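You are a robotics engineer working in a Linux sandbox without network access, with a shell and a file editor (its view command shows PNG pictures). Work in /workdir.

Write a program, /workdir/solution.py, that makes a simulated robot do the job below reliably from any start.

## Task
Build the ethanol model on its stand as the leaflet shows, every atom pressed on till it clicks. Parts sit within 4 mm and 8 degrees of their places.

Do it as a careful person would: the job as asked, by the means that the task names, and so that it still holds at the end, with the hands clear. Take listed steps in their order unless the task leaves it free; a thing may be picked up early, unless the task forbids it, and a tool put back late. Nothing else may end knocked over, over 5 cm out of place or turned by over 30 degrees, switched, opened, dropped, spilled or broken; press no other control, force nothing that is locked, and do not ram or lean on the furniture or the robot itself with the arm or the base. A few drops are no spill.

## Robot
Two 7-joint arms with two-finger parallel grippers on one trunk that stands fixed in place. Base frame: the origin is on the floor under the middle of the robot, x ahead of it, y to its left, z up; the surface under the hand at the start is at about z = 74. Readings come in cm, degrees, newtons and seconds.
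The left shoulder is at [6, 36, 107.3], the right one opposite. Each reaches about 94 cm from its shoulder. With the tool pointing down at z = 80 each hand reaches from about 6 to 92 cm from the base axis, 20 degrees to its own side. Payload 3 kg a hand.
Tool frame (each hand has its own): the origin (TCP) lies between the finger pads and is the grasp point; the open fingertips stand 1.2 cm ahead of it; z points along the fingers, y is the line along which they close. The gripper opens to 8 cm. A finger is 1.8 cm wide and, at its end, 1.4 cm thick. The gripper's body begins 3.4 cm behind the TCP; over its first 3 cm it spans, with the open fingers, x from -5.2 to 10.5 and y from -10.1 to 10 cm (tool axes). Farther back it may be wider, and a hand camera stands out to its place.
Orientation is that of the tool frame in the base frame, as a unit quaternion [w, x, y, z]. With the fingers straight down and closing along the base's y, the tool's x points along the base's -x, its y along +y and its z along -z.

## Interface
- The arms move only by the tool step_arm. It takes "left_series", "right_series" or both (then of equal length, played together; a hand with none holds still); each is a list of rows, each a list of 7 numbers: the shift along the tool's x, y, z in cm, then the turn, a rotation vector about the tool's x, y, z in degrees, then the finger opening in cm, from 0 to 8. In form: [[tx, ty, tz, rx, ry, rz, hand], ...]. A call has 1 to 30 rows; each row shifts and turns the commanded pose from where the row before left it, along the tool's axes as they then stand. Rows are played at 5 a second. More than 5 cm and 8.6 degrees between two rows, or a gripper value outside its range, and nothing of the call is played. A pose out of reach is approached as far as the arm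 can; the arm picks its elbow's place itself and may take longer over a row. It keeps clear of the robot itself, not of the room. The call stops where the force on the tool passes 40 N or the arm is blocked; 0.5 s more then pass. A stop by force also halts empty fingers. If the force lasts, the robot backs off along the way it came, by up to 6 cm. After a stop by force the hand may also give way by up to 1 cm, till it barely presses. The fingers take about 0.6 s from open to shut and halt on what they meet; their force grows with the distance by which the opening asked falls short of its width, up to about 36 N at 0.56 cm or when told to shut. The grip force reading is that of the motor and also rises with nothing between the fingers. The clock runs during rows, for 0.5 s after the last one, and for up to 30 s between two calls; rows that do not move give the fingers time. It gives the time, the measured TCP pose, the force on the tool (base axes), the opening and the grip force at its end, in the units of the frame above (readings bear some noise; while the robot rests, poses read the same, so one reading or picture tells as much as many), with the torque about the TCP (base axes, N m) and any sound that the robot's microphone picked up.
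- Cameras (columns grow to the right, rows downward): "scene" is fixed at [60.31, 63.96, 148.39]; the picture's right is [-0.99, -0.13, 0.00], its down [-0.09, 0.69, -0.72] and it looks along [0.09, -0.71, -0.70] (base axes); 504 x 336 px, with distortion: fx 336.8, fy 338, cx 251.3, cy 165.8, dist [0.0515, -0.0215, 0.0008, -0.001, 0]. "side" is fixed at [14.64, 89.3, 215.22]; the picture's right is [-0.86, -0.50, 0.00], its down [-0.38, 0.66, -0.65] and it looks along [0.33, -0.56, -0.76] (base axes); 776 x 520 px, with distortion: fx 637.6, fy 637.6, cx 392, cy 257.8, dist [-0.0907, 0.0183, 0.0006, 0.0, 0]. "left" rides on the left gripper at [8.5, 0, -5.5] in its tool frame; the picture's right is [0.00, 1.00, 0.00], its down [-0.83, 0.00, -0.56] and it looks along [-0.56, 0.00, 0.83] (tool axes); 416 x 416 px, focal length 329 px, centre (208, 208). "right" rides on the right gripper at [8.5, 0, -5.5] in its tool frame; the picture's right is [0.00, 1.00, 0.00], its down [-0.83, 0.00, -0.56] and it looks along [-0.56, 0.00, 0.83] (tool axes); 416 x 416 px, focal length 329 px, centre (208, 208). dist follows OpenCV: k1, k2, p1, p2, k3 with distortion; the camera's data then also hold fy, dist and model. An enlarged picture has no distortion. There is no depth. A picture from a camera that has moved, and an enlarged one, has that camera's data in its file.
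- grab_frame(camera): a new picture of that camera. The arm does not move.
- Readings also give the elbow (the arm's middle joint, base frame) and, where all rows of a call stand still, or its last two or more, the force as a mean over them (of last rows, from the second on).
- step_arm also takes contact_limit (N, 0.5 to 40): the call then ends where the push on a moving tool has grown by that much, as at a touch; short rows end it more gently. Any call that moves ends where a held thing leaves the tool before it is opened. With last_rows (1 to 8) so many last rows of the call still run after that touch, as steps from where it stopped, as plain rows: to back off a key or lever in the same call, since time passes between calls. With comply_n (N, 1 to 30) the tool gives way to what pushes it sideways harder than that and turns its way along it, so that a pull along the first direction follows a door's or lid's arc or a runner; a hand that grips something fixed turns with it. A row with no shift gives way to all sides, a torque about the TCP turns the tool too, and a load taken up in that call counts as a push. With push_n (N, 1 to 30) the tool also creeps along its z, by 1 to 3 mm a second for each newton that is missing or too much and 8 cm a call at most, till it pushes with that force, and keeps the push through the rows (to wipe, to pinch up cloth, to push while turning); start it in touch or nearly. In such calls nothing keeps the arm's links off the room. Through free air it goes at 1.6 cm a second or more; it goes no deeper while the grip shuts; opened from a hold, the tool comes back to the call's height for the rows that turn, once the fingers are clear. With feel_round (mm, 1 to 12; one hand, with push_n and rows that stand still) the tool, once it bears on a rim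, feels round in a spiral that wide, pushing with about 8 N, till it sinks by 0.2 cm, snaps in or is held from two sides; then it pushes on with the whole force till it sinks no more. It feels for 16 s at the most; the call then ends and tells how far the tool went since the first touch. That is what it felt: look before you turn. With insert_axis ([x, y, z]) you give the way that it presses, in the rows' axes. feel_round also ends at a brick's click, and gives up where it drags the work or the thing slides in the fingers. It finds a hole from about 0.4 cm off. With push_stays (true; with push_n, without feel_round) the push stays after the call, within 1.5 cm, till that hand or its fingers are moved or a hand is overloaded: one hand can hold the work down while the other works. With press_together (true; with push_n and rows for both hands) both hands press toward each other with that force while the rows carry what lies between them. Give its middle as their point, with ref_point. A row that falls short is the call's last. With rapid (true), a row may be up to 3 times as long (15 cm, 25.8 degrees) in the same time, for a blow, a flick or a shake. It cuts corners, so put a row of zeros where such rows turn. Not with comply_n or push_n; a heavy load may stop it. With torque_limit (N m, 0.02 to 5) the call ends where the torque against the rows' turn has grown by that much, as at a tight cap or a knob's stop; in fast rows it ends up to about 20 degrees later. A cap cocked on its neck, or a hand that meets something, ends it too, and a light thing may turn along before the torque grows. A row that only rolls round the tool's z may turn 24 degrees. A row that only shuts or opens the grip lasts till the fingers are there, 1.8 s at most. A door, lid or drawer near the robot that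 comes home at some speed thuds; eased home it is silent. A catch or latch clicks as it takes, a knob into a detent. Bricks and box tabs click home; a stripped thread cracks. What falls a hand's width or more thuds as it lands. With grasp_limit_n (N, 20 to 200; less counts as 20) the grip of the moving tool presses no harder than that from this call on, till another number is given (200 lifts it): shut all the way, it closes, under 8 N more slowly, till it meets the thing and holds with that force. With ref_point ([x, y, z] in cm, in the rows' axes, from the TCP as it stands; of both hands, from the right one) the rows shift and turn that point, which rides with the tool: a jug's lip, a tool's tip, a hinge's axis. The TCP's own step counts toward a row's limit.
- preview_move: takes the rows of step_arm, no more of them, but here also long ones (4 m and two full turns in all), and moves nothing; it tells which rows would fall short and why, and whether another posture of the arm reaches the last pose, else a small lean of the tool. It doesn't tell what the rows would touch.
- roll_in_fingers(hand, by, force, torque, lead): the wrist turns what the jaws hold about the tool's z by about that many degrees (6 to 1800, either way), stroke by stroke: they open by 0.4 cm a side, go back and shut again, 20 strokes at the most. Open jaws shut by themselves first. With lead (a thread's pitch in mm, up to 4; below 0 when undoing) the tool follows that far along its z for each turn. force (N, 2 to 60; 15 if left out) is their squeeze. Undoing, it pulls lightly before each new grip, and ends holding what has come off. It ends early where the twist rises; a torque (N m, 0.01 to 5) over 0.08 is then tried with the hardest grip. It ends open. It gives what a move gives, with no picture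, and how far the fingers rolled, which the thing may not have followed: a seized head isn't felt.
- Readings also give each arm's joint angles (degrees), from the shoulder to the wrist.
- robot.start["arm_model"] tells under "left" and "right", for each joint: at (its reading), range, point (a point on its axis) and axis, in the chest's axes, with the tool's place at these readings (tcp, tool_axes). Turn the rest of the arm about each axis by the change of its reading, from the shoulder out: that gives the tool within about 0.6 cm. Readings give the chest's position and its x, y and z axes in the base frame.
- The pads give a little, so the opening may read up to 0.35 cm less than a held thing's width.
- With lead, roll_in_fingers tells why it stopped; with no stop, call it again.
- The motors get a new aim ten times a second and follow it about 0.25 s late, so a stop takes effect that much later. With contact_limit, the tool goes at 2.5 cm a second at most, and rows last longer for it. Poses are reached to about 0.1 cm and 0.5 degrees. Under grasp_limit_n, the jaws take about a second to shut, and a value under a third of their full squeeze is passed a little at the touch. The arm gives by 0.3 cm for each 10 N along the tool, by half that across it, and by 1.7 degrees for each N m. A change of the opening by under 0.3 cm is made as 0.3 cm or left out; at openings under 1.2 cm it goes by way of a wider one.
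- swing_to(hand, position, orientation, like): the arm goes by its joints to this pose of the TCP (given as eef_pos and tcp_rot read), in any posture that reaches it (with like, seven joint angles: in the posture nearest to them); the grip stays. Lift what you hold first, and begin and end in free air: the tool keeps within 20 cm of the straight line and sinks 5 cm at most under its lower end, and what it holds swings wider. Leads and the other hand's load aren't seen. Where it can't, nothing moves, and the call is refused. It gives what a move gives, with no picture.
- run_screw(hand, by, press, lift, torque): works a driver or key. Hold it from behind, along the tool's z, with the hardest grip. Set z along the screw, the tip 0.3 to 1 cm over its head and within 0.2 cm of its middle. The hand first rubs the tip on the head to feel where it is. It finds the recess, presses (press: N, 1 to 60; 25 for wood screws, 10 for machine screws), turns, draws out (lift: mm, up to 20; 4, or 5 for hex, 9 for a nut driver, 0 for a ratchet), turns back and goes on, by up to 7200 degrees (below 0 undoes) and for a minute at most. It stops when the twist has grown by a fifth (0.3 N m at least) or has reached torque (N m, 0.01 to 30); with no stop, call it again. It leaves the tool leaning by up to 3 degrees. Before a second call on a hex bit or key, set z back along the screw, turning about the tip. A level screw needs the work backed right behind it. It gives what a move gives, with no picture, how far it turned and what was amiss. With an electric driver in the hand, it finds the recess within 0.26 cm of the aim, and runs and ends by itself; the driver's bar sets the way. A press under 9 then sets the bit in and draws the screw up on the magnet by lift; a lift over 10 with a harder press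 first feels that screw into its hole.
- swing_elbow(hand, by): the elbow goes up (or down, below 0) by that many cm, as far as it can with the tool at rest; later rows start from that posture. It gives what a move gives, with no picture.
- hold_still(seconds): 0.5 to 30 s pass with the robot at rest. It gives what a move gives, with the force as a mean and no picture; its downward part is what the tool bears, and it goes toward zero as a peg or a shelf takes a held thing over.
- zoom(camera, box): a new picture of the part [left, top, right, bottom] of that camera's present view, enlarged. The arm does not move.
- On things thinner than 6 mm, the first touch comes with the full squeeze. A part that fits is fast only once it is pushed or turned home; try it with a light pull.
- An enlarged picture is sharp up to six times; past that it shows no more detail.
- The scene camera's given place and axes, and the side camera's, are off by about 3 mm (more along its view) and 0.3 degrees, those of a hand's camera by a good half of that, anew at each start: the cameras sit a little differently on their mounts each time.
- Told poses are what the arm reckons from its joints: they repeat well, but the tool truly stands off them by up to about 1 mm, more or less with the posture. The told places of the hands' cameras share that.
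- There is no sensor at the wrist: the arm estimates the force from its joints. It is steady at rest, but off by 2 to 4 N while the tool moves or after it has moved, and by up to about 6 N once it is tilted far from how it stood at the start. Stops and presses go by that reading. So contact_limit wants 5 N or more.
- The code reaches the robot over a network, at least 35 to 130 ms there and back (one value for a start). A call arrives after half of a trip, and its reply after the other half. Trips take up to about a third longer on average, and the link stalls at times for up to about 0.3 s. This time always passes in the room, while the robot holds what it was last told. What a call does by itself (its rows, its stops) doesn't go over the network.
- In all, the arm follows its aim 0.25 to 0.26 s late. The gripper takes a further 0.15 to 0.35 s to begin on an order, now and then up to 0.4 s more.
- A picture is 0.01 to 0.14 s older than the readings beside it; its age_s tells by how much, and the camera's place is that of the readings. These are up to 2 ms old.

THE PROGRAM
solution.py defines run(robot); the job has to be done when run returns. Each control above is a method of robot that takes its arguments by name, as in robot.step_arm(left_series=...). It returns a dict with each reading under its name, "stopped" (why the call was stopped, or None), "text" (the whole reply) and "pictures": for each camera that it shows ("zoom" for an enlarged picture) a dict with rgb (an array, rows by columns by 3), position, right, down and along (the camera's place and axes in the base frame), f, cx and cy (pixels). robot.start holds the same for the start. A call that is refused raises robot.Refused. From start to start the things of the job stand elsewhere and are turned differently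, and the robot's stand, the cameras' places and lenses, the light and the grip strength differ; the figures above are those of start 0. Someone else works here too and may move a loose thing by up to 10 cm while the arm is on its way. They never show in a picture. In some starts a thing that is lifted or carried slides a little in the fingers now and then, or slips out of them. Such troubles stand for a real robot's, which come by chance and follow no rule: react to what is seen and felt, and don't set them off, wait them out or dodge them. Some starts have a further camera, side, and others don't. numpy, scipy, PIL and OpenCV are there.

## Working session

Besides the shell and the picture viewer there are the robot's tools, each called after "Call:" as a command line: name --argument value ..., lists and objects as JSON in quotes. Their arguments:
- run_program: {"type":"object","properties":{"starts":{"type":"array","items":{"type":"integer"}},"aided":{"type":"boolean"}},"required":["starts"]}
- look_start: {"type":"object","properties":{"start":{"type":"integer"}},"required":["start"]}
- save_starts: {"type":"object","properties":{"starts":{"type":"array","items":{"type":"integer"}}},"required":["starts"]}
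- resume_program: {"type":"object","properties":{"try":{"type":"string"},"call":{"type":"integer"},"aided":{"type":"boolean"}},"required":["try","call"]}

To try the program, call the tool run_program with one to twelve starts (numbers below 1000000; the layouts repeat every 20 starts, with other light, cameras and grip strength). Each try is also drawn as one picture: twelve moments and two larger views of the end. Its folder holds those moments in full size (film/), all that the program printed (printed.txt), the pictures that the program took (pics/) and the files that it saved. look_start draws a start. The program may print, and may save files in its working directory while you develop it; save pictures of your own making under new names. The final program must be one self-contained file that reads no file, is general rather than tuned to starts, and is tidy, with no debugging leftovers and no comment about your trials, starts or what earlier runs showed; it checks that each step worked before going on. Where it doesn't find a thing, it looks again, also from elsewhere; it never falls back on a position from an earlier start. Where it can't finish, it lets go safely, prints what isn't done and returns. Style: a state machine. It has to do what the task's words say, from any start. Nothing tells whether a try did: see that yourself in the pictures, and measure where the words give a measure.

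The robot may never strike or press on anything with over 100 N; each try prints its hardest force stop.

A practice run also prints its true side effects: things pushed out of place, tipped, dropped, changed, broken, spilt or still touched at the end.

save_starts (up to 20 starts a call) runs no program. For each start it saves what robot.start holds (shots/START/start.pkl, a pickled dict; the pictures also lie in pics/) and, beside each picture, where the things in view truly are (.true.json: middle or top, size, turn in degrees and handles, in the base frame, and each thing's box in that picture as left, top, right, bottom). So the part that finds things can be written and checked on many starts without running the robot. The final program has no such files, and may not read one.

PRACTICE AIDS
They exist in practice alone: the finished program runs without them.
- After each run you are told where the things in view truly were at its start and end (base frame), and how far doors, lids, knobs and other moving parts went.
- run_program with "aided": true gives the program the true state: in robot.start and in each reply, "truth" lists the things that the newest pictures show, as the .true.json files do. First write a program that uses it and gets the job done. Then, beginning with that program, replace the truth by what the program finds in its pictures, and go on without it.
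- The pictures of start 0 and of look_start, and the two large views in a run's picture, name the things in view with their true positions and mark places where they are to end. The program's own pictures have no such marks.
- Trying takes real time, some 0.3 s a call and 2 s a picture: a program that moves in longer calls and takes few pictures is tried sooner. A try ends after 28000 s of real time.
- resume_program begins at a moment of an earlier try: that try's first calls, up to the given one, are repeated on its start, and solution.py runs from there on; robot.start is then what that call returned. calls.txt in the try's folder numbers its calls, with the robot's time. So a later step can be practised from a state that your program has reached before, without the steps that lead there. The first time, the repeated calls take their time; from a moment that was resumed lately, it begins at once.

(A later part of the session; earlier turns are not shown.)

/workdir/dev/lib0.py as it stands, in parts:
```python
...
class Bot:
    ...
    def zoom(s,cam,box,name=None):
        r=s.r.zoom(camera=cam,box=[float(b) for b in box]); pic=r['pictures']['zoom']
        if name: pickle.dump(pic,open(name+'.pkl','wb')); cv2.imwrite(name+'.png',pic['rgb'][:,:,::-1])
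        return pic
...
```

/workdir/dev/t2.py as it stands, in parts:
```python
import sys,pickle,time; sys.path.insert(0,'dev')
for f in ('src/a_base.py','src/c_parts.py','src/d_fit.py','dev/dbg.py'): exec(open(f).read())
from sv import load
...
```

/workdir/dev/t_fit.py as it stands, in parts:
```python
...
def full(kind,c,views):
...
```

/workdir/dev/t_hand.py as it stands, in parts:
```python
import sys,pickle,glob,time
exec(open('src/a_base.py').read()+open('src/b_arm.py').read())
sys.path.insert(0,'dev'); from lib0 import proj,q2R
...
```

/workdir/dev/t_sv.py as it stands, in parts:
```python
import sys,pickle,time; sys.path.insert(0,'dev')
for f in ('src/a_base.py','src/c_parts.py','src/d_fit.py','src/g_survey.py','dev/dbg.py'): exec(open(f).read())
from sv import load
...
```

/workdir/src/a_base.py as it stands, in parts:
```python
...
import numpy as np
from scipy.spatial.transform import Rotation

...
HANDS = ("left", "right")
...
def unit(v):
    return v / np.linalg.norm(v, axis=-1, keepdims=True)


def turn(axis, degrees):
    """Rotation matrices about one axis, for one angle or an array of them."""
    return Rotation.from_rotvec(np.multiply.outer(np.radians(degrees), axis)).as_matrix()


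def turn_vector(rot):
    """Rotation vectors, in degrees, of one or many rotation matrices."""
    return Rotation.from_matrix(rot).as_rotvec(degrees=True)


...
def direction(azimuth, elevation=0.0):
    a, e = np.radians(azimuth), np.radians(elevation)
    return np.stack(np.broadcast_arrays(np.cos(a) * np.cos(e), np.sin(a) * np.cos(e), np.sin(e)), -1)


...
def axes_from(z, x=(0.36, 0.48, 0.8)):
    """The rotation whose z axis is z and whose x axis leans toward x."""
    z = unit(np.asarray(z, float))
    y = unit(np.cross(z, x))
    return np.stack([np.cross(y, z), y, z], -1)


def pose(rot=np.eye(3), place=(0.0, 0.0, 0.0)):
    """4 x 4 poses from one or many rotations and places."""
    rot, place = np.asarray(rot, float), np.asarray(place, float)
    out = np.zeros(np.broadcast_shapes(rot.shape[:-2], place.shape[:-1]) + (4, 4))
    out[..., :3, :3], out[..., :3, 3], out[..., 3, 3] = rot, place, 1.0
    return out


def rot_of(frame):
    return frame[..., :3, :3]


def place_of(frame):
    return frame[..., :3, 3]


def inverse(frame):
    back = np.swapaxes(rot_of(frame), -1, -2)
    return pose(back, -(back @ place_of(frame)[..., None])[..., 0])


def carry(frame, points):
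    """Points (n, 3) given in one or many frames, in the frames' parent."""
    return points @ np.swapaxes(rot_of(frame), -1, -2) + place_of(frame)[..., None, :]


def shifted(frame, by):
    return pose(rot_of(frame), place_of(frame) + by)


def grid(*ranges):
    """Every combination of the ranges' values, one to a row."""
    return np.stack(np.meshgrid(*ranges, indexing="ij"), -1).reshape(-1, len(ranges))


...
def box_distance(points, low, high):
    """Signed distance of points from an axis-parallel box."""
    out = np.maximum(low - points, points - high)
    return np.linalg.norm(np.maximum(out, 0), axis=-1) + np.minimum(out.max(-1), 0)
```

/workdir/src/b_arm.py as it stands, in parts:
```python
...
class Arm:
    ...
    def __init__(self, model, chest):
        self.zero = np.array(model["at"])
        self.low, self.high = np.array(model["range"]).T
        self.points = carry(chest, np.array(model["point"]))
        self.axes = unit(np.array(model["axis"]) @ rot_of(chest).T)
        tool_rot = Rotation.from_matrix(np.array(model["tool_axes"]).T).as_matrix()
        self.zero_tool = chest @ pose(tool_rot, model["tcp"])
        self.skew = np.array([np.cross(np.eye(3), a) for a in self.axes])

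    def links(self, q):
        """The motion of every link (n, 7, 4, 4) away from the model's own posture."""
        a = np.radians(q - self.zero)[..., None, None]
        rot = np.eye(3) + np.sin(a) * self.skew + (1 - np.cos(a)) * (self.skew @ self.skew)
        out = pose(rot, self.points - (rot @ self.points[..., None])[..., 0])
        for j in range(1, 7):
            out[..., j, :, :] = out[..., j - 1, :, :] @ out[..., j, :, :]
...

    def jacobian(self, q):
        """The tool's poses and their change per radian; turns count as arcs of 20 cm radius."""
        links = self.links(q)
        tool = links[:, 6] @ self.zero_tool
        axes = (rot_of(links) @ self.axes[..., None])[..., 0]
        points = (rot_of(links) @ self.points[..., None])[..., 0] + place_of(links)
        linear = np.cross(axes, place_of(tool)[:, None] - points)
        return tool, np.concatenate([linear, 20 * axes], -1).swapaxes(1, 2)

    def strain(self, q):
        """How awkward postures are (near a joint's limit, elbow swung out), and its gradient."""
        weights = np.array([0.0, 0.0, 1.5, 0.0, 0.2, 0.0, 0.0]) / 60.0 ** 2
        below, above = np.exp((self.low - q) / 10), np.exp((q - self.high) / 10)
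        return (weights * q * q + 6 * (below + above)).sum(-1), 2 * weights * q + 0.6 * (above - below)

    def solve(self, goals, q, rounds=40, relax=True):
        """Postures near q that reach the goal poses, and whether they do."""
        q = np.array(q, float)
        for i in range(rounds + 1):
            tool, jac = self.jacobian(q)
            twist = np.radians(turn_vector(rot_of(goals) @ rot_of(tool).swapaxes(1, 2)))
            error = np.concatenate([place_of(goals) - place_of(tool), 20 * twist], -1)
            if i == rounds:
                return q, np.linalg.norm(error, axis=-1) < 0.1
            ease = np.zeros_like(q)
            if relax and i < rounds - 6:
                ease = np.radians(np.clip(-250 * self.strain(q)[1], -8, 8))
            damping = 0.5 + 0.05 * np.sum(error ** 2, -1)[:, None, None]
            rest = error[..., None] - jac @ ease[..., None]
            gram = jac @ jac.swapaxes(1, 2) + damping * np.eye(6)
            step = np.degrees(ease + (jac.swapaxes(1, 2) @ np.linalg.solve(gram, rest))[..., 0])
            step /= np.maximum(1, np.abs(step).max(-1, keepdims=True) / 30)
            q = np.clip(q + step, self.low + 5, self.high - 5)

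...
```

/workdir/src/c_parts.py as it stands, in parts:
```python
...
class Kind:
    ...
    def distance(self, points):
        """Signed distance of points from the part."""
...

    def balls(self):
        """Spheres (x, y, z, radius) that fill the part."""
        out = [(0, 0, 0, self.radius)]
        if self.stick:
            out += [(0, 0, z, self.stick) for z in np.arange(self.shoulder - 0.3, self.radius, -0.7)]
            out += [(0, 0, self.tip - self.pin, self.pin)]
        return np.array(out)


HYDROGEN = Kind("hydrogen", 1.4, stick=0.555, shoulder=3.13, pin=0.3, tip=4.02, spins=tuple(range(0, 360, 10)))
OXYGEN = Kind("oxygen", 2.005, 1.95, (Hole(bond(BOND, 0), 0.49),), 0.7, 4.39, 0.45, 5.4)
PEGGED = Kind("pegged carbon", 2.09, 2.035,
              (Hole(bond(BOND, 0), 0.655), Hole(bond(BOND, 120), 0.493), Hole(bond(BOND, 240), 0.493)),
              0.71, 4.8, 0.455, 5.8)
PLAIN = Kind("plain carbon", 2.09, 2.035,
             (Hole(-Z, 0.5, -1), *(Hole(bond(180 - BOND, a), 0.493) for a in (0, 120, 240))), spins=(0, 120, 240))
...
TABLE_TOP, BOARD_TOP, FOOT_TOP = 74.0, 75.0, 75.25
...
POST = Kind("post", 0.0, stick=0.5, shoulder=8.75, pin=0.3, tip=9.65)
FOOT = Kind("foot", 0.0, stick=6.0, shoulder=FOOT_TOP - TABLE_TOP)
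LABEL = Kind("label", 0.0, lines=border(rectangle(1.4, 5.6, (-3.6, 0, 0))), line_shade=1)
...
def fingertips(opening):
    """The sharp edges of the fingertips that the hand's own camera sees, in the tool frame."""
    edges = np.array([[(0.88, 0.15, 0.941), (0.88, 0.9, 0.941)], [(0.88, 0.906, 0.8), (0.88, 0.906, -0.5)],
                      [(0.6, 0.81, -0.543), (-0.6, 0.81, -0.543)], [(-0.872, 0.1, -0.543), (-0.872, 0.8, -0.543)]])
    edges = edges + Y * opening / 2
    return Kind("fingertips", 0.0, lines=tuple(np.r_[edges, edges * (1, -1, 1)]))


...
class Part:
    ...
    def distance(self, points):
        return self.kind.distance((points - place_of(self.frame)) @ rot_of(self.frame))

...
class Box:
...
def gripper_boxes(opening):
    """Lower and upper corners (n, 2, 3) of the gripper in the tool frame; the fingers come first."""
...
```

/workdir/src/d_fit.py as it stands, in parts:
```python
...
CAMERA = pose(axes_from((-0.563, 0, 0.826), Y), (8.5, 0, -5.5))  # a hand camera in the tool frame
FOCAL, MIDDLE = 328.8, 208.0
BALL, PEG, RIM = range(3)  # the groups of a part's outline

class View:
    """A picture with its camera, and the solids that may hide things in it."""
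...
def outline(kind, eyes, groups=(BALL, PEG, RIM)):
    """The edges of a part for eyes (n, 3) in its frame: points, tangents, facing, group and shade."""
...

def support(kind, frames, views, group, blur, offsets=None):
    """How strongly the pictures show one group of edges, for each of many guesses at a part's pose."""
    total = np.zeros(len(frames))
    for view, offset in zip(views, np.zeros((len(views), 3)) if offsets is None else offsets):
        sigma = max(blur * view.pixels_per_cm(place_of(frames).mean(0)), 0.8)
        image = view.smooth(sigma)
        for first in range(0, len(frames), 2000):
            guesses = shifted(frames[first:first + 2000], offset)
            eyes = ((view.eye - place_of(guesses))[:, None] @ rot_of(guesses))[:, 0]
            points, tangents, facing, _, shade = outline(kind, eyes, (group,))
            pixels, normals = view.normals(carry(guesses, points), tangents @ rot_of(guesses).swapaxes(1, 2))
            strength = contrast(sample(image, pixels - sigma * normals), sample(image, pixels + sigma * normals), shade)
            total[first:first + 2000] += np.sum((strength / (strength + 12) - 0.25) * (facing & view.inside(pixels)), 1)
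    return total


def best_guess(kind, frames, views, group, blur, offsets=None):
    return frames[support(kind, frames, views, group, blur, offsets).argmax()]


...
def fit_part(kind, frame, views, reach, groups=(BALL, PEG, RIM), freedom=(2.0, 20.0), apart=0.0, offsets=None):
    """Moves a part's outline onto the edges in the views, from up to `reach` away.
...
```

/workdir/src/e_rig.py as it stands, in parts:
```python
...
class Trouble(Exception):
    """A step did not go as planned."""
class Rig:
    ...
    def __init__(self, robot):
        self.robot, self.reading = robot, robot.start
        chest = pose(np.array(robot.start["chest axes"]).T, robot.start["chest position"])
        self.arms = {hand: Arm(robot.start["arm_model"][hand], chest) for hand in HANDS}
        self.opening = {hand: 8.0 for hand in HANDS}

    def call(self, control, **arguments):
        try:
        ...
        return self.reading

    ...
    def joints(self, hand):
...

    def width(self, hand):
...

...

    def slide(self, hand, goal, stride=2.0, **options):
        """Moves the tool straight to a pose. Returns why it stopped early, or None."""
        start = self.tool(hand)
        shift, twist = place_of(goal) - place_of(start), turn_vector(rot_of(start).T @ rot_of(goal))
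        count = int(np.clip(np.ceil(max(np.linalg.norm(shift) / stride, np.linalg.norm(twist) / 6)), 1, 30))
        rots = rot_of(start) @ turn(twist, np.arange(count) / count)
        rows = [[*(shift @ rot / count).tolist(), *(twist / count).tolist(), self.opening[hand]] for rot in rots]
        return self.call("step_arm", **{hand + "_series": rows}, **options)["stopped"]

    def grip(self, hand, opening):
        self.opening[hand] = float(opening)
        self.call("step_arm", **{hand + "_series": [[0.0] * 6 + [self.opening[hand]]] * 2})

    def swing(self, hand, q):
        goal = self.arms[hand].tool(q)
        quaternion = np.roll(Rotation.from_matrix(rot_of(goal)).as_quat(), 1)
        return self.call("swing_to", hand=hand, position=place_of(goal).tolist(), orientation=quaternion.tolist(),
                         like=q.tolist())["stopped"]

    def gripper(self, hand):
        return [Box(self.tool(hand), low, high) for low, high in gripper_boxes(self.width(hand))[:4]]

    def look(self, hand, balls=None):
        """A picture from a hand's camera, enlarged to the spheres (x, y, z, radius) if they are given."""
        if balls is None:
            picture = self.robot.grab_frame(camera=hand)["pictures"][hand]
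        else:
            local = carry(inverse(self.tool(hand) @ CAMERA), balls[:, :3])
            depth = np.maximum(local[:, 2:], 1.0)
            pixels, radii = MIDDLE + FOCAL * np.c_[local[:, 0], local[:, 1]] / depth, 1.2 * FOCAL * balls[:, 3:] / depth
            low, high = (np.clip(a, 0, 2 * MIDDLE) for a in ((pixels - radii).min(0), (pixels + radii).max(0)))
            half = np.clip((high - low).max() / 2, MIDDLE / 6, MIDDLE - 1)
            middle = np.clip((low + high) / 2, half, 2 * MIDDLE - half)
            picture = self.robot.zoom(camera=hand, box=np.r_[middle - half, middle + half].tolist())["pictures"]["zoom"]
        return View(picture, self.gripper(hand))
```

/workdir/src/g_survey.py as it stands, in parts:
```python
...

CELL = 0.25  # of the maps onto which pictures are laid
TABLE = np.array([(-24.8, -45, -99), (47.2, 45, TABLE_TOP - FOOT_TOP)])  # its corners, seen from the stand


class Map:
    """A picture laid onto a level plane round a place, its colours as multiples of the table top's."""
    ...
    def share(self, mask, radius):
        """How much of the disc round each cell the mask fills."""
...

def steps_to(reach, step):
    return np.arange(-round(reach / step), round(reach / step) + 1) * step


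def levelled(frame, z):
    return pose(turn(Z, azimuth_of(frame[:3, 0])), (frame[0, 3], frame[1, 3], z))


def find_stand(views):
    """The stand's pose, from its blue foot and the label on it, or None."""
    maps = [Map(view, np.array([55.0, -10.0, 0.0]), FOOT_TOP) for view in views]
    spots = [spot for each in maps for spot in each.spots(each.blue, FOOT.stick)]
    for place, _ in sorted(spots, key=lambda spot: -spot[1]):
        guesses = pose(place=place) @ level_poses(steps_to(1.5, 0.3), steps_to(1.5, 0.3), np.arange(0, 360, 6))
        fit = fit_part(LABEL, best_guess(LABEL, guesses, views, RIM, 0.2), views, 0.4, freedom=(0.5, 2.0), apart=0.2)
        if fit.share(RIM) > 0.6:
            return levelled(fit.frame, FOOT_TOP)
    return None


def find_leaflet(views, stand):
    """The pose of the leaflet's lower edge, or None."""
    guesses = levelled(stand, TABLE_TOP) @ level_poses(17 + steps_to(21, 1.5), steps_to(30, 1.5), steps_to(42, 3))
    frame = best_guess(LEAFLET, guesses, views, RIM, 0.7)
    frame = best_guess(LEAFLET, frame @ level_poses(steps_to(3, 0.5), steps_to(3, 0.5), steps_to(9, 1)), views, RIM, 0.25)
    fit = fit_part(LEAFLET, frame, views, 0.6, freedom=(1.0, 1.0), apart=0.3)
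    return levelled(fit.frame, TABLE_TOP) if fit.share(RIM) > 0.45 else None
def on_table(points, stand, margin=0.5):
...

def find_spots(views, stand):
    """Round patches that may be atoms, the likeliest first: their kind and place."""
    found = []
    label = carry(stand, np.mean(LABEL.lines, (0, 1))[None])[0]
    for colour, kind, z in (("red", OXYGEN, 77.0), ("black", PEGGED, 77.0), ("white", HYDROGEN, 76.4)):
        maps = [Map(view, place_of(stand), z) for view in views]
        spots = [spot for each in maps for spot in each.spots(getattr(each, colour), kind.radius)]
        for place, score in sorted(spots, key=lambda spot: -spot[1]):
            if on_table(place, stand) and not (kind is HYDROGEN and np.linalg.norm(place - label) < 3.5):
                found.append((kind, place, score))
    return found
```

View /workdir/dev/t.png

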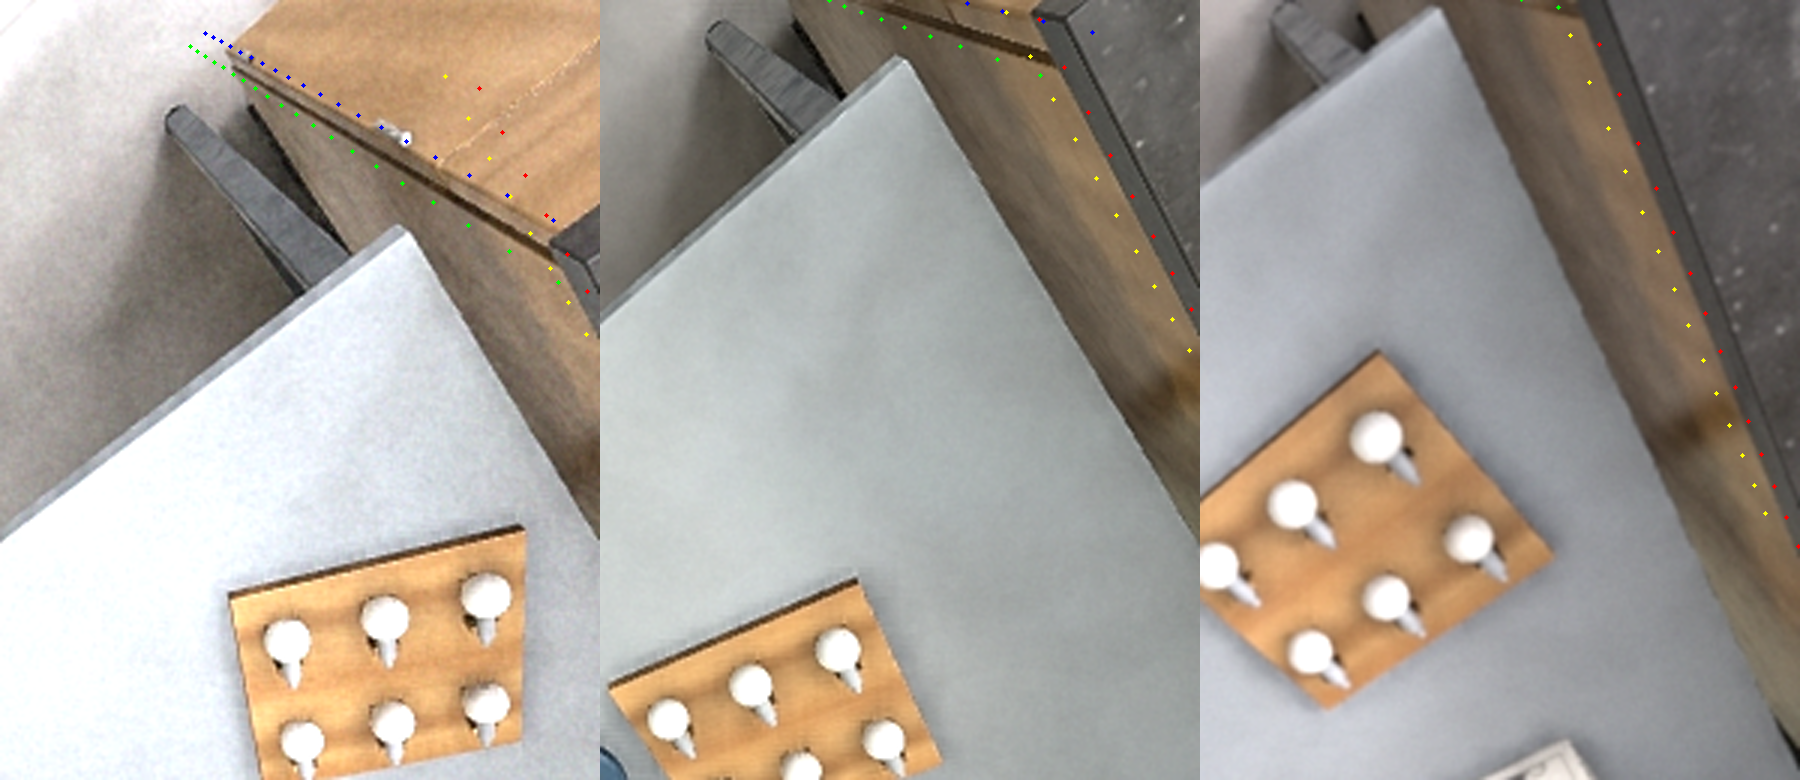

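```bash
cd /workdir
python3 - <<'EOF'
p='src/b_arm.py'; s=open(p).read()
s=s.replace('''        self.low, self.high = np.array(model["range"]).T
''','''        self.low, self.high = np.array(model["range"]).T
        self.high[5] = min(self.high[5], 135)  # folded further, the camera would near the forearm
''')
s=s.replace('''        self.skew = np.array([np.cross(np.eye(3), a) for a in self.axes])
''','''        self.skew = np.array([np.cross(np.eye(3), a) for a in self.axes])
        p, a = self.points, self.axes
        self.shell = [(1, p[2] - back * a[2], 7.5) for back in (0, 12)]  # spheres: link, middle, radius
        self.shell += [(3, p[3] + side * a[3], 7.0) for side in (-5, 5)]
        self.shell += [(3, p[4] - back * a[4], 7.0) for back in (21, 30)] + [(4, p[4], 6.5)]
        self.shell += [(4, p[4] + 7.5 * a[5] - back * a[4], 5.5) for back in (0, 7, 14)]
        self.shell += [(6, p[6] - back * a[6], 5.5) for back in (6, 10.5, 15)]
''')
s=s.replace('''    def jacobian(self, q):''','''    def balls(self, q):
        """Spheres (n, k, 4) that cover the arm, without its gripper."""
        link, middles, radii = (np.array(column) for column in zip(*self.shell))
        links = self.links(q)[..., link, :, :]
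        middles = (rot_of(links) @ middles[..., None])[..., 0] + place_of(links)
        return np.concatenate([middles, np.broadcast_to(radii[:, None], middles.shape[:-1] + (1,))], -1)

    def jacobian(self, q):''')
s=s.replace('''    def solve(self, goals''','''    def awkwardness(self, q):
        """The strain, and more where the tool can hardly move some way."""
        weakest = np.linalg.svd(self.jacobian(q)[1], compute_uv=False)[:, -1]
        return self.strain(q)[0] + (2.5 / weakest) ** 2

    def solve(self, goals''')
open(p,'w').write(s)

p='src/c_parts.py'; s=open(p).read()
s=s.replace('''        out = [(0, 0, 0, self.radius)]
        if self.stick:
            out += [(0, 0, z, self.stick) for z in np.arange(self.shoulder - 0.3, self.radius, -0.7)]
            out += [(0, 0, self.tip - self.pin, self.pin)]
        return np.array(out)
''','''        out = [(0, 0, 0, self.radius)]
        if self.stick:
            out += [(0, 0, z, self.stick) for z in np.arange(self.shoulder - 0.3, self.radius, -0.7)]
            out += [(0, 0, self.tip - self.pin, self.pin)]
        return np.array(out)

    def rests(self):
        """The rotations in which the part lies still on a table, but for turns about the upright."""
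        if self.stick:
            slope = np.degrees(np.arcsin((self.radius - self.stick) / self.shoulder))
            return axes_from(direction(0, 1 - slope), Z) @ turn(Z, np.arange(0, 360, 10))
        return np.array([turn(Y, tilt) @ turn(Z, roll) for tilt in (180, 140, 100, 60) for roll in range(0, 360, 30)])
''')
s+='''

def gripper_points(opening):
    """Points along the gripper's edges, and which of them lie on the fingers."""
    groups = [grid(*(np.linspace(a, b, 2 + int((b - a) / 5)) for a, b in zip(low, high)))
              for low, high in gripper_boxes(opening)]
    points = np.concatenate(groups)
    return points, np.arange(len(points)) < sum(len(group) for group in groups[:4])
'''
s=s.replace('''    def balls(self):
        balls = self.kind.balls()
        return np.c_[carry(self.frame, balls[:, :3]), balls[:, 3]]
''','''    def balls(self, margin=0.0):
        balls = self.kind.balls()
        return np.c_[carry(self.frame, balls[:, :3]), balls[:, 3] + margin]
''')
open(p,'w').write(s)

p='src/d_fit.py'; s=open(p).read()
s=s.replace('def support(kind, frames, views, group, blur, offsets=None):\n    """How strongly the pictures show one group of edges,','def support(kind, frames, views, groups, blur, offsets=None):\n    """How strongly the pictures show these groups of edges,')
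s=s.replace('outline(kind, eyes, (group,))','outline(kind, eyes, groups)')
s=s.replace('''def best_guess(kind, frames, views, group, blur, offsets=None):
    return frames[support(kind, frames, views, group, blur, offsets).argmax()]''','''def best_guess(kind, frames, views, groups, blur, offsets=None, doubt=0.0):
    return frames[(support(kind, frames, views, groups, blur, offsets) - doubt).argmax()]''')
s=s.replace('BALL, PEG, RIM = range(3)  # the groups of a part\'s outline','BALL, PEG, RIM = range(3)  # the groups of a part\'s outline')
s+='''

def steps_to(reach, step):
    return np.arange(-round(reach / step), round(reach / step) + 1) * step


def find_ball(part, views, reach, apart=0.0):
    """Fits the ball alone, up to `reach` from where the part is thought to be."""
    steps = steps_to(reach, reach / 4)
    shifts = grid(steps, steps, steps)
    frame = best_guess(part.kind, shifted(part.frame, shifts), views, (BALL,), reach / 6,
                       doubt=2 * np.sum(shifts ** 2, 1) / reach ** 2)
    return fit_part(part.kind, frame, views, reach / 3, (BALL,), (reach, 1.0), apart)


def find_again(part, views, reach, swing, apart=0.0):
    """Fits a part that may have moved by `reach` and turned by `swing` degrees. None if it is not there."""
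    kind, ball = part.kind, find_ball(part, views, reach, apart)
    if ball.share(BALL) < 0.55 or ball.seen[BALL] < 40:
        return None
    steps = steps_to(swing, 4)
    twists = grid(steps, steps, steps if kind.holes else [0.0])
    guesses = ball.frame @ pose(Rotation.from_rotvec(twists, degrees=True).as_matrix())
    frame = best_guess(kind, guesses, views, (PEG, RIM), 0.1, ball.offsets, np.linalg.norm(twists, axis=1) / 8)
    return fit_part(kind, frame, views, 0.25, freedom=(reach, 5.0), apart=apart, offsets=ball.offsets)
'''
open(p,'w').write(s)

p='src/g_survey.py'; s=open(p).read()
a=s.index('def steps_to'); b=s.index('def levelled')
s=s[:a]+s[b:]
s=s.replace('views, RIM, 0.','views, (RIM,), 0.')
a=s.index('def find_spots')
s=s[:a]+'''def find_spots(views, stand):
    """The kinds and places of round patches that may be atoms; the two carbons look alike here."""
    found = []
    label = carry(stand, np.mean(LABEL.lines, (0, 1))[None])[0]
    for colour, kind, z in (("red", OXYGEN, 77.0), ("black", PEGGED, 77.0), ("white", HYDROGEN, 76.4)):
        maps = [Map(view, place_of(stand), z) for view in views]
        spots = [spot for each in maps for spot in each.spots(getattr(each, colour), kind.radius)]
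        for place, _ in sorted(spots, key=lambda spot: -spot[1]):
            if on_table(place, stand, 2.5) and not (kind is HYDROGEN and np.linalg.norm(place - label) < 3.5):
                found.append((kind, place))
    return found


def find_atom(kind, place, views):
    """The atom that enlarged pictures show near a place, or None. Its holes are not looked for."""
    ball = find_ball(Part(kind, pose(axes_from(-Z), place)), views, 1.6, APART)
    if ball.share(BALL) < 0.55:
        return None
    pegs = direction(*grid(np.arange(0, 360, 3), np.arange(-24, 37, 6)).T)
    frame = best_guess(kind, pose(axes_from(pegs, Z), place_of(ball.frame)), views, (PEG,), 0.1, ball.offsets)
    fit = fit_part(kind, frame, views, 0.3, (BALL, PEG), (1.0, 5.0), APART, ball.offsets)
    if fit.share(PEG) > 0.55:
        return Part(kind, pose(axes_from(fit.frame[:3, 2], Z), place_of(fit.frame)))
    return Part(PLAIN, ball.frame) if kind is PEGGED else None


def find_holes(part, views):
    """Turns a part so that its holes lie where the pictures show them.

    Returns the best pose, and the directions of the holes that are still in doubt (none once it is sure).
    """
    kind = part.kind
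    ball = fit_part(kind, part.frame, views, 0.5, (BALL, PEG), (1.0, 5.0), APART)
    if kind.stick:
        guesses, doubt = ball.frame @ pose(turn(Z, np.arange(0, 360, 2))), 0.0
    else:
        axes = np.concatenate([direction(np.arange(0, 360, 6 / max(np.sin(np.radians(tilt)), 0.01)), tilt - 90)
                               for tilt in range(0, 181, 6)])
        rots = (axes_from(axes)[:, None] @ turn(Z, np.arange(0, 120, 4))).reshape(-1, 3, 3)
        guesses, doubt = pose(rots, place_of(ball.frame)), 6.0 * (rots[:, 2, 2] > -0.99)
    scores = support(kind, guesses, views, (RIM,), 0.06, ball.offsets) - doubt
    fit = fit_part(kind, guesses[scores.argmax()], views, 0.2, freedom=(1.0, 5.0), apart=APART, offsets=ball.offsets)
    rivals = rot_of(guesses[scores > scores.max() - 4])
    twists = [np.linalg.norm(turn_vector(rot_of(fit.frame).T @ rivals @ turn(Z, spin)), axis=1) for spin in kind.spins]
    if np.min(twists, 0).max() < 25 and fit.matched[RIM] >= 18:
        return fit.frame, np.zeros((0, 3))
    return fit.frame, (rivals @ np.array([hole.axis for hole in kind.holes]).T).swapaxes(1, 2).reshape(-1, 3)
'''
s=s.replace('CELL = 0.25  # of the maps onto which pictures are laid\n','CELL = 0.25   # of the maps onto which pictures are laid\nAPART = 0.25  # how far pictures from different hand poses disagree on a place\n')
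open(p,'w').write(s)

p='src/e_rig.py'; s=open(p).read()
s=s.replace('''        self.opening = {hand: 8.0 for hand in HANDS}
''','''        self.opening = {hand: 8.0 for hand in HANDS}
        self.camera_error = {hand: np.zeros(3) for hand in HANDS}  # of the told place, in the tool frame
''')
a=s.index('    def slide(');
s=s[:a]+'''    def slide(self, hand, goal, stride=2.0, **options):
        """Moves the tool straight to a pose. Returns why it stopped early, or None."""
        start = self.tool(hand)
        shift, twist = place_of(goal) - place_of(start), turn_vector(rot_of(start).T @ rot_of(goal))
        count = int(np.clip(np.ceil(max(np.linalg.norm(shift) / stride, np.linalg.norm(twist) / 6)), 1, 30))
        rots = rot_of(start) @ turn(twist, np.arange(count) / count)
        rows = [[*(shift @ rot / count).tolist(), *(twist / count).tolist(), self.opening[hand]] for rot in rots]
        return self.call("step_arm", **{hand + "_series": rows}, **options)["stopped"]

    def settle(self, hand, goal, **options):
        """Slides to a pose, with small corrections till the tool reads that it is there."""
        for _ in range(3):
            stopped = self.slide(hand, goal, **options)
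            if stopped or np.linalg.norm(place_of(self.tool(hand)) - place_of(goal)) < 0.04:
                break
        return stopped

    def still(self, hand, rows, **options):
        return self.call("step_arm", **{hand + "_series": [[0.0] * 6 + [self.opening[hand]]] * rows}, **options)

    def grip(self, hand, opening):
        self.opening[hand] = float(opening)
        self.still(hand, 2)

    def swing(self, hand, q):
        goal = self.arms[hand].tool(q)
        quaternion = np.roll(Rotation.from_matrix(rot_of(goal)).as_quat(), 1)
        return self.call("swing_to", hand=hand, position=place_of(goal).tolist(), orientation=quaternion.tolist(),
                         like=q.tolist())["stopped"]

    def fingers(self, hand, margin=0.0):
        return [Box(self.tool(hand), low - margin, high + margin) for low, high in gripper_boxes(self.width(hand))[:4]]

    def look(self, hand, balls=None):
        """A picture from a hand's camera, enlarged to the spheres (x, y, z, radius) if they are given."""
        if balls is None:
            picture = self.robot.grab_frame(camera=hand)["pictures"][hand]
        else:
            local = carry(inverse(self.tool(hand) @ CAMERA), balls[:, :3])
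            depth = np.maximum(local[:, 2:], 1.0)
            pixels, radii = MIDDLE + FOCAL * local[:, :2] / depth, 1.15 * FOCAL * balls[:, 3:] / depth
            low, high = (np.clip(a, 0, 2 * MIDDLE) for a in ((pixels - radii).min(0), (pixels + radii).max(0)))
            half = np.clip((high - low).max() / 2, MIDDLE / 6, MIDDLE - 1)
            middle = np.clip((low + high) / 2, half, 2 * MIDDLE - half)
            picture = self.robot.zoom(camera=hand, box=np.r_[middle - half, middle + half].tolist())["pictures"]["zoom"]
        view = View(picture, self.fingers(hand))
        view.eye -= rot_of(self.tool(hand)) @ self.camera_error[hand]
        return view

    def calibrate(self, hand):
        """Finds where the camera truly sits on its mount, from where it sees the open fingertips."""
        view, tips, tool = self.look(hand), fingertips(self.width(hand)), self.tool(hand)
        view.covers = []
        steps = steps_to(0.7, 0.07)
        frame = best_guess(tips, tool @ pose(place=grid(steps, steps, steps)), [view], (RIM,), 0.03)
        fit = fit_part(tips, frame, [view], 0.1, freedom=(0.5, 0.01))
        if fit.share(RIM) > 0.5:
            self.camera_error[hand] += place_of(inverse(tool) @ fit.frame)
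'''
open(p,'w').write(s)
EOF
cat > src/f_world.py <<'EOF'


# ---------------------------------------------------------------- what the arms must keep clear of

# The stand is screwed to the table, so the furniture is given as boxes in the stand's frame.
TABLE = np.array([(-24.8, -45, -99), (47.2, 45, TABLE_TOP - FOOT_TOP)])
ROOM = np.array([
    [(-999, -999, -999), (999, 999, TABLE_TOP - FOOT_TOP)],  # table top and the robot's mount
    [(-999, -999, -999), (999, -48, 999)],                   # right wall
    [(48, -999, -999), (999, 999, 999)],                     # far wall
    [(-27, 48, -999), (999, 999, 15)],                       # bench
    [(-27, 50, -999), (999, 999, 21)],                       # things on the bench
    [(14, 48, -999), (999, 999, 999)],                       # balance and shelf
])
HAND_BALLS = np.array([(0, -6, -8, 6.5), (0, 6, -8, 6.5), (7.5, 0, -6.5, 4.5), (0, -4.5, -1, 3), (0, 4.5, -1, 3)])


def leaflet_box(frame):
    """The easel as a slab behind its sloping face, with a margin."""
    face = frame @ pose(axes_from((13.4, 0, 26.5), X))
    return Box(face, np.array([-1.0, -22.0, -1.0]), np.array([12.0, 22.0, 30.7]))


class World:
    """What is known of the room, and how far hands and arms stay from it."""

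    def __init__(self, rig):
        self.rig = rig
        self.stand, self.leaflet = None, None
        self.boards, self.built, self.loose = [], [], []

    def solids(self):
        if self.stand is None:
            return [Box(pose(place=FOOT_TOP * Z), *ROOM[0])]
        solids = [Box(self.stand, low, high) for low, high in ROOM] + self.boards
        solids.append(Part(FOOT, shifted(self.stand, (TABLE_TOP - FOOT_TOP) * Z)))
        return solids + ([] if self.leaflet is None else [leaflet_box(self.leaflet)])

    def parts(self):
        return self.built + self.loose + ([] if self.stand is None else [Part(POST, self.stand)])

    def balls(self, hand, skip):
        """The small things and the other arm as spheres."""
        other = HANDS[1 - HANDS.index(hand)]
        arm, tool = self.rig.arms[other], self.rig.tool(other)
        robot = np.r_[arm.balls(self.rig.joints(other)), np.c_[carry(tool, HAND_BALLS[:, :3]), HAND_BALLS[:, 3]],
                      [(*(arm.points[0] - down * Z), 9.0) for down in (0, 12, 24)]] + (0, 0, 0, 3)
        return np.concatenate([robot] + [part.balls() for part in self.parts() if part is not skip])

    def gap(self, points):
        return np.min([solid.distance(points) for solid in self.solids()], 0)

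    def ball_gap(self, balls, others):
        """How far sets of spheres (n, k, 4) stay from the solids and from other spheres."""
        apart = np.linalg.norm(balls[:, :, None, :3] - others[:, :3], axis=-1) - others[:, 3]
        return (np.minimum(apart.min(-1), self.gap(balls[..., :3])) - balls[..., 3]).min(1)

    def arm_gap(self, hand, q):
        return self.ball_gap(self.rig.arms[hand].balls(q), self.balls(hand, None))

    def hand_gap(self, hand, tools, opening, skip=None, finger_weight=1.0):
        """How far the gripper stays from everything but one part, at many tool poses."""
        points, on_finger = gripper_points(opening)
        gaps = self.gap(carry(tools, points))
        gap = np.where(on_finger, finger_weight * gaps, gaps).min(1)
        shoulder = self.rig.arms[hand].points[0]
        balls = np.r_[self.balls(hand, skip), [(*(shoulder - down * Z), 10.0) for down in (0, 12, 24)]]
        local = carry(inverse(tools), balls[:, :3])
        which, ball = np.nonzero((np.linalg.norm(local + 6 * Z, axis=-1) < 17 + balls[:, 3]) & (gap > -3)[:, None])
        boxes = gripper_boxes(opening)
        gaps = box_distance(local[which, ball][:, None], boxes[:, 0], boxes[:, 1]) - balls[ball, 3:]
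        gaps[:, :4] *= finger_weight
        np.minimum.at(gap, which, gaps.min(1))
        return gap

    def body_gap(self, hand, q, held):
        """How far arm, gripper and what it holds (a part in the tool frame) stay from everything."""
        tools = self.rig.arms[hand].tool(q)
        gap = np.minimum(self.arm_gap(hand, q), self.hand_gap(hand, tools, self.rig.width(hand)))
        if held is not None:
            balls = held.balls()
            balls = np.dstack([carry(tools, balls[:, :3]), np.tile(balls[:, 3], (len(q), 1))])
            gap = np.minimum(gap, self.ball_gap(balls, self.balls(hand, None)))
        return gap
EOF
python3 - <<'EOF'
p='/workdir/src/g_survey.py'; s=open(p).read()
import re
s=re.sub(r'TABLE = np.array.*\n','',s)
open(p,'w').write(s)
EOF
cat > src/h_plan.py <<'EOF'


# ---------------------------------------------------------------- planning

AHEAD = 0.35       # a held ball's middle lies this far ahead of the TCP
STAND_OFF = 5.5    # straight moves to and from things are this long
PLAY = 1.1         # the open fingers leave this much room round a ball
LAY_COST = 6.0     # of laying a part down to grip it anew
ROLLS = 36


def opening_for(kind):
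    return 2 * kind.radius + PLAY


def gap_cost(gap):
    return np.where(gap > 0.3, 1.0 / np.maximum(gap, 0.3), np.inf)


def aimed(eyes, point, up=Z):
    """Tool poses that put the camera at the eyes, looking at a point, with the fingers toward `up`."""
    along = unit(point - eyes)
    return pose(axes_from(along, np.cross(up, along)), eyes) @ inverse(CAMERA)


def all_holds(kind):
    """Poses of a part in the tool frame, by pitch, slant and roll, and whether the gripper leaves room for them."""
    pitch, slant, roll = grid(np.arange(-170, 181, 10), steps_to(40, 10), np.arange(ROLLS) * 360 / ROLLS).T
    holds = pose(turn(Y, pitch) @ turn(X, slant) @ turn(Z, roll), AHEAD * Z)
    if not kind.stick:
        return holds, np.ones(len(holds), bool)
    peg, boxes = kind.balls()[1:], gripper_boxes(2 * kind.radius)
    gaps = box_distance(carry(holds, peg[:, :3])[:, :, None], boxes[:, 0], boxes[:, 1]) - peg[:, 3:]
    return holds, (gaps.min((1, 2)) > 0.1) & (np.abs(pitch) <= 110)


def hold_cost(kind, holds):
    """How ill a hold suits pressing the part on: the camera must see its peg and one ring."""
    peg = holds[:, :3, 2]
    pitch = np.degrees(np.arctan2(peg[:, 0], peg[:, 2]))
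    cost = np.where((pitch > 5) & (pitch < 115) & (np.abs(peg[:, 1]) < 0.6), 4 * peg[:, 1] ** 2, np.inf)
    rings = np.array([hole.axis for hole in kind.holes if hole.shade > 0])
    if len(rings):
        eyes = place_of(inverse(holds) @ CAMERA)
        facing = np.sum(unit(eyes[:, None] - kind.mouth * rings) * rings, -1).max(1)
        cost = cost + np.where(facing > 0.35, 3 * np.maximum(0.75 - facing, 0), np.inf)
    return cost


def rest_costs(kind, holds):
    """For every rest (rows) and hold (columns): the cost of the gripper's nearness to a bare table."""
    points, on_finger = gripper_points(opening_for(kind))
    points = carry(inverse(holds), points).astype(np.float32)
    weights = np.where(on_finger, 3, 1).astype(np.float32)
    return np.array([gap_cost(((points @ up + kind.radius) * weights).min(1))
                     for up in kind.rests()[:, 2].astype(np.float32)])


@dataclass
class Visit:
    """A pose for the tool, the posture in which the arm stands off from it, and their cost."""
    hand: str
    tool: np.ndarray
    posture: np.ndarray
    cost: float


class Planner:
    def __init__(self, rig, world):
        self.rig, self.world = rig, world
        self.random = np.random.default_rng(0)

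    def rate(self, hand, tools, ways, opening, skip=None):
        """Costs of tool poses that are reached and left by straight ways (shifts), and postures to start in."""
        arm, world = self.rig.arms[hand], self.world
        costs, postures = np.full(len(tools), np.inf), np.zeros((len(tools), 7))
        ways = [np.broadcast_to(way, (len(tools), 3)) for way in ways]
        live, gap = np.arange(len(tools)), np.full(len(tools), np.inf)
        for shift in [0 * place_of(tools)] + [share * way for way in ways for share in (0.3, 0.65, 1)]:
            if len(live):
                gap[live] = np.minimum(gap[live], world.hand_gap(hand, shifted(tools, shift)[live], opening, skip, 3))
                live = live[gap[live] > 0.3]
        if not len(live):
            return costs, postures
        seeds = arm.seeds(tools[live])
        which = np.repeat(live, seeds.shape[1])
        q, ok = arm.solve(tools[which], seeds.reshape(-1, 7))
        if not ok.any():
            return costs, postures
        which, q = which[ok], q[ok]
        cost, room, start = arm.awkwardness(q), world.arm_gap(hand, q), q
        for way in ways[::-1]:
            start, ok = arm.solve(shifted(tools[which], way[which]), q, 10, relax=False)
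            cost = np.where(ok & (np.abs(start - q).max(1) < 25), np.maximum(cost, arm.awkwardness(start)), np.inf)
            room = np.minimum(room, world.arm_gap(hand, start))
        cost = cost + gap_cost(gap[which]) + 2 * gap_cost(room - 0.5)
        order = np.argsort(-cost)
        costs[which[order]], postures[which[order]] = cost[order], start[order]
        return costs, postures

    def best(self, hand, tools, rating, extra=0.0):
        costs, postures = rating
        i = (costs + extra).argmin()
        return Visit(hand, tools[i], postures[i], (costs + extra)[i])

    def rate_picks(self, hand, kind, tools, skip=None):
        return self.rate(hand, tools, [-STAND_OFF * tools[:, :3, 2], STAND_OFF * Z], opening_for(kind), skip)

    def rate_presses(self, hand, kind, tools, goal):
        ways = [-STAND_OFF * goal[:3, 2], -STAND_OFF * tools[:, :3, 2]]
        return self.rate(hand, tools, ways, opening_for(kind))

    def press(self, hand, held, goal):
        """The best way to bring a held part to its goal."""
        kind = held.kind
        tools = goal @ pose(turn(Z, np.array(kind.spins, float))) @ inverse(held.frame)
        return self.best(hand, tools, self.rate_presses(hand, kind, tools, goal), hold_cost(kind, held.frame[None]))

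    def lay(self, hand, held, prospects):
        """The best way to lay a held part on a free spot of the table, ready for its next grip."""
        kind, world = held.kind, self.world
        spots = carry(world.stand, grid(np.arange(-14, 23, 4), np.arange(-34, 35, 4), [TABLE_TOP - FOOT_TOP + kind.radius]))
        balls = np.concatenate([part.balls() for part in world.parts()])
        others = np.linalg.norm((spots[:, None] - balls[:, :3])[..., :2], axis=-1) - balls[:, 3]
        room = np.min([solid.distance(spots - kind.radius * Z) for solid in world.solids()[1:]] + [others.min(1)], 0)
        free = np.argsort(self.random.uniform(0, 2, len(spots)) - np.minimum(room, 10))[:20]
        spot, yaw = grid(free, np.arange(0, 360, 30)).T
        worth = rest_costs(kind, held.frame[None])[:, 0] + prospects.of_rests
        visits = []
        for rest in np.argsort(worth)[:3]:
            frames = pose(turn(Z, yaw) @ kind.rests()[rest], spots[spot])
            next_hand, next_hold = prospects.next_grip(rest)
            later = self.rate_picks(next_hand, kind, frames @ inverse(next_hold))[0]
            tools = frames @ inverse(held.frame)
            rating = self.rate(hand, tools, [STAND_OFF * Z, -STAND_OFF * tools[:, :3, 2]], opening_for(kind))
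            extra = min(worth[rest], 99) + np.minimum(later, 20) + 3 * gap_cost(room[spot] - kind.tip)
            visits.append(self.best(hand, tools, rating, extra))
        return min(visits, key=lambda visit: visit.cost)

    def vantage(self, part, holes, views):
        """The best pose for looking at those of a part's possible holes that no view has faced yet."""
        middle = place_of(part.frame)
        unseen = holes[np.all([holes @ unit(view.eye - middle) < 0.55 for view in views], 0)]
        holes = unseen if len(unseen) else holes
        bearings = direction(*grid(np.arange(0, 360, 20), [18, 30, 45, 65]).T)
        worth = np.mean(np.clip(bearings @ holes.T, 0.3, 0.8) - 0.3, 1)
        covers = [other for other in self.world.parts() if other is not part] + self.world.solids()
        sights = middle + bearings[:, None] * np.arange(3, 24)[:, None]
        worth[np.min([cover.distance(sights).min(1) for cover in covers], 0) < part.kind.radius] = 0
        if not worth.max() > 0:
            raise Trouble(f"the {part.kind.name}'s holes cannot be looked at")
        good = np.nonzero(worth > 0.4 * worth.max())[0]
        tools = aimed(middle + 25 * bearings[good], middle)[:, None] @ CAMERA @ pose(turn(Z, np.arange(0, 360, 45)))
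        tools = (tools @ inverse(CAMERA)).reshape(-1, 4, 4)
        extra = np.repeat(10 * (1 - worth[good] / worth.max()), 8)
        visits = [self.best(hand, tools, self.rate(hand, tools, [], 8.0), extra) for hand in HANDS]
        return min(visits, key=lambda visit: visit.cost)

    def is_free(self, hand, start, end, held, ends):
        """Whether the joints can go straight between two postures. Near the `ends` less room will do."""
        arm = self.rig.arms[hand]
        q = np.linspace(start, end, 2 + int(np.abs(end - start).max() / 2))
        places = place_of(arm.tool(q))
        need = np.min([np.minimum(gap - 0.4 + 0.2 * np.linalg.norm(places - place, axis=1), 3.0) for place, gap in ends], 0)
        return bool(np.all(self.world.body_gap(hand, q, held) > need))

    def ends_of(self, hand, postures, held):
        return list(zip(place_of(self.rig.arms[hand].tool(postures)), self.world.body_gap(hand, postures, held)))

    def route(self, hand, goal, held):
        """Postures that lead the arm to the goal posture clear of everything."""
        arm, start = self.rig.arms[hand], self.rig.joints(hand)
        both = np.array([start, goal])
        ends, known = self.ends_of(hand, both, held), {}
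        if self.is_free(hand, start, goal, held, ends):
            return [goal]
        nodes = both
        for spread in (1.0, 2.0, 3.0):
            q = start + np.clip(self.random.uniform(-0.4, 1.4, (80, 1)), 0, 1) * (goal - start)
            shifts = self.random.normal(0, 4 * spread, (80, 3)) + np.outer(self.random.uniform(2, 22, 80), (-0.3, 0, 1))
            q = arm.solve(shifted(arm.tool(q), shifts), q, 6, relax=False)[0]
            nodes = np.r_[nodes, q[self.world.body_gap(hand, q, held) > 3]]
            lengths = 15 + np.linalg.norm((nodes[:, None] - nodes) * (2, 2, 1.5, 1.5, 0.8, 0.8, 0.6), axis=-1)
            for (a, b), free in known.items():
                lengths[a, b] *= free
            for _ in range(150):
                before = dijkstra(lengths, indices=0, return_predecessors=True)[1]
                if before[1] < 0:
                    break
                path = [1]
                while path[0] != 0:
                    path.insert(0, before[path[0]])
                for a, b in zip(path, path[1:]):
                    if (a, b) not in known:
                        known[a, b] = self.is_free(hand, nodes[a], nodes[b], held, ends)
                    if not known[a, b]:
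                        lengths[a, b] = 0
                        break
                else:
                    return list(nodes[path[1:]])
        raise Trouble(f"no free way was found for the {hand} arm")


class Prospects:
    """For one step: what it costs to finish it from each hold and from each way of lying on the table."""

    def __init__(self, planner, kind, goal):
        self.planner, self.kind = planner, kind
        self.holds, self.possible = all_holds(kind)
        suits = np.where(self.possible, hold_cost(kind, self.holds), np.inf)
        live = np.isfinite(suits)
        self.of_pressing = {}
        for hand in HANDS:
            costs = suits.copy()
            costs[live] += planner.rate_presses(hand, kind, goal @ inverse(self.holds[live]), goal)[0]
            alike = costs.reshape(-1, len(kind.spins), ROLLS // len(kind.spins))
            self.of_pressing[hand] = np.broadcast_to(alike.min(1, keepdims=True), alike.shape).ravel()
        self.near_table = np.where(self.possible, rest_costs(kind, self.holds), np.inf)
        self.of_holds = np.minimum(*self.of_pressing.values())
        for _ in range(3):
            self.of_rests = (self.near_table + self.of_holds).min(1)
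            self.of_laying = LAY_COST + (self.near_table + self.of_rests[:, None]).min(0)
            self.of_holds = np.minimum(self.of_holds, self.of_laying)

    def next_grip(self, rest):
        i = (self.near_table[rest] + self.of_holds).argmin()
        return min(HANDS[::-1], key=lambda hand: self.of_pressing[hand][i]), self.holds[i]

    def pick(self, part, shunned):
        """The best grip on a lying part. Tool poses near the shunned ones are avoided."""
        visits = []
        for hand in HANDS:
            later = np.minimum(self.of_pressing[hand], self.of_laying)
            tools = part.frame @ inverse(self.holds)
            live = np.isfinite(later) & (tools[:, 2, 2] < -0.5)
            if live.any():
                tools, later = tools[live], later[live]
                for tool in shunned:
                    later = later + 3 * (np.abs(tools - tool).max((1, 2)) < 0.4)
                visits.append(self.planner.best(hand, tools, self.planner.rate_picks(hand, self.kind, tools, part), later))
        return min(visits, key=lambda visit: visit.cost, default=None)
EOF
sed -i 's/^from scipy.spatial.transform import Rotation/from scipy.sparse.csgraph import dijkstra\nfrom scipy.spatial.transform import Rotation/' src/a_base.py
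```

```text
(no output)
```

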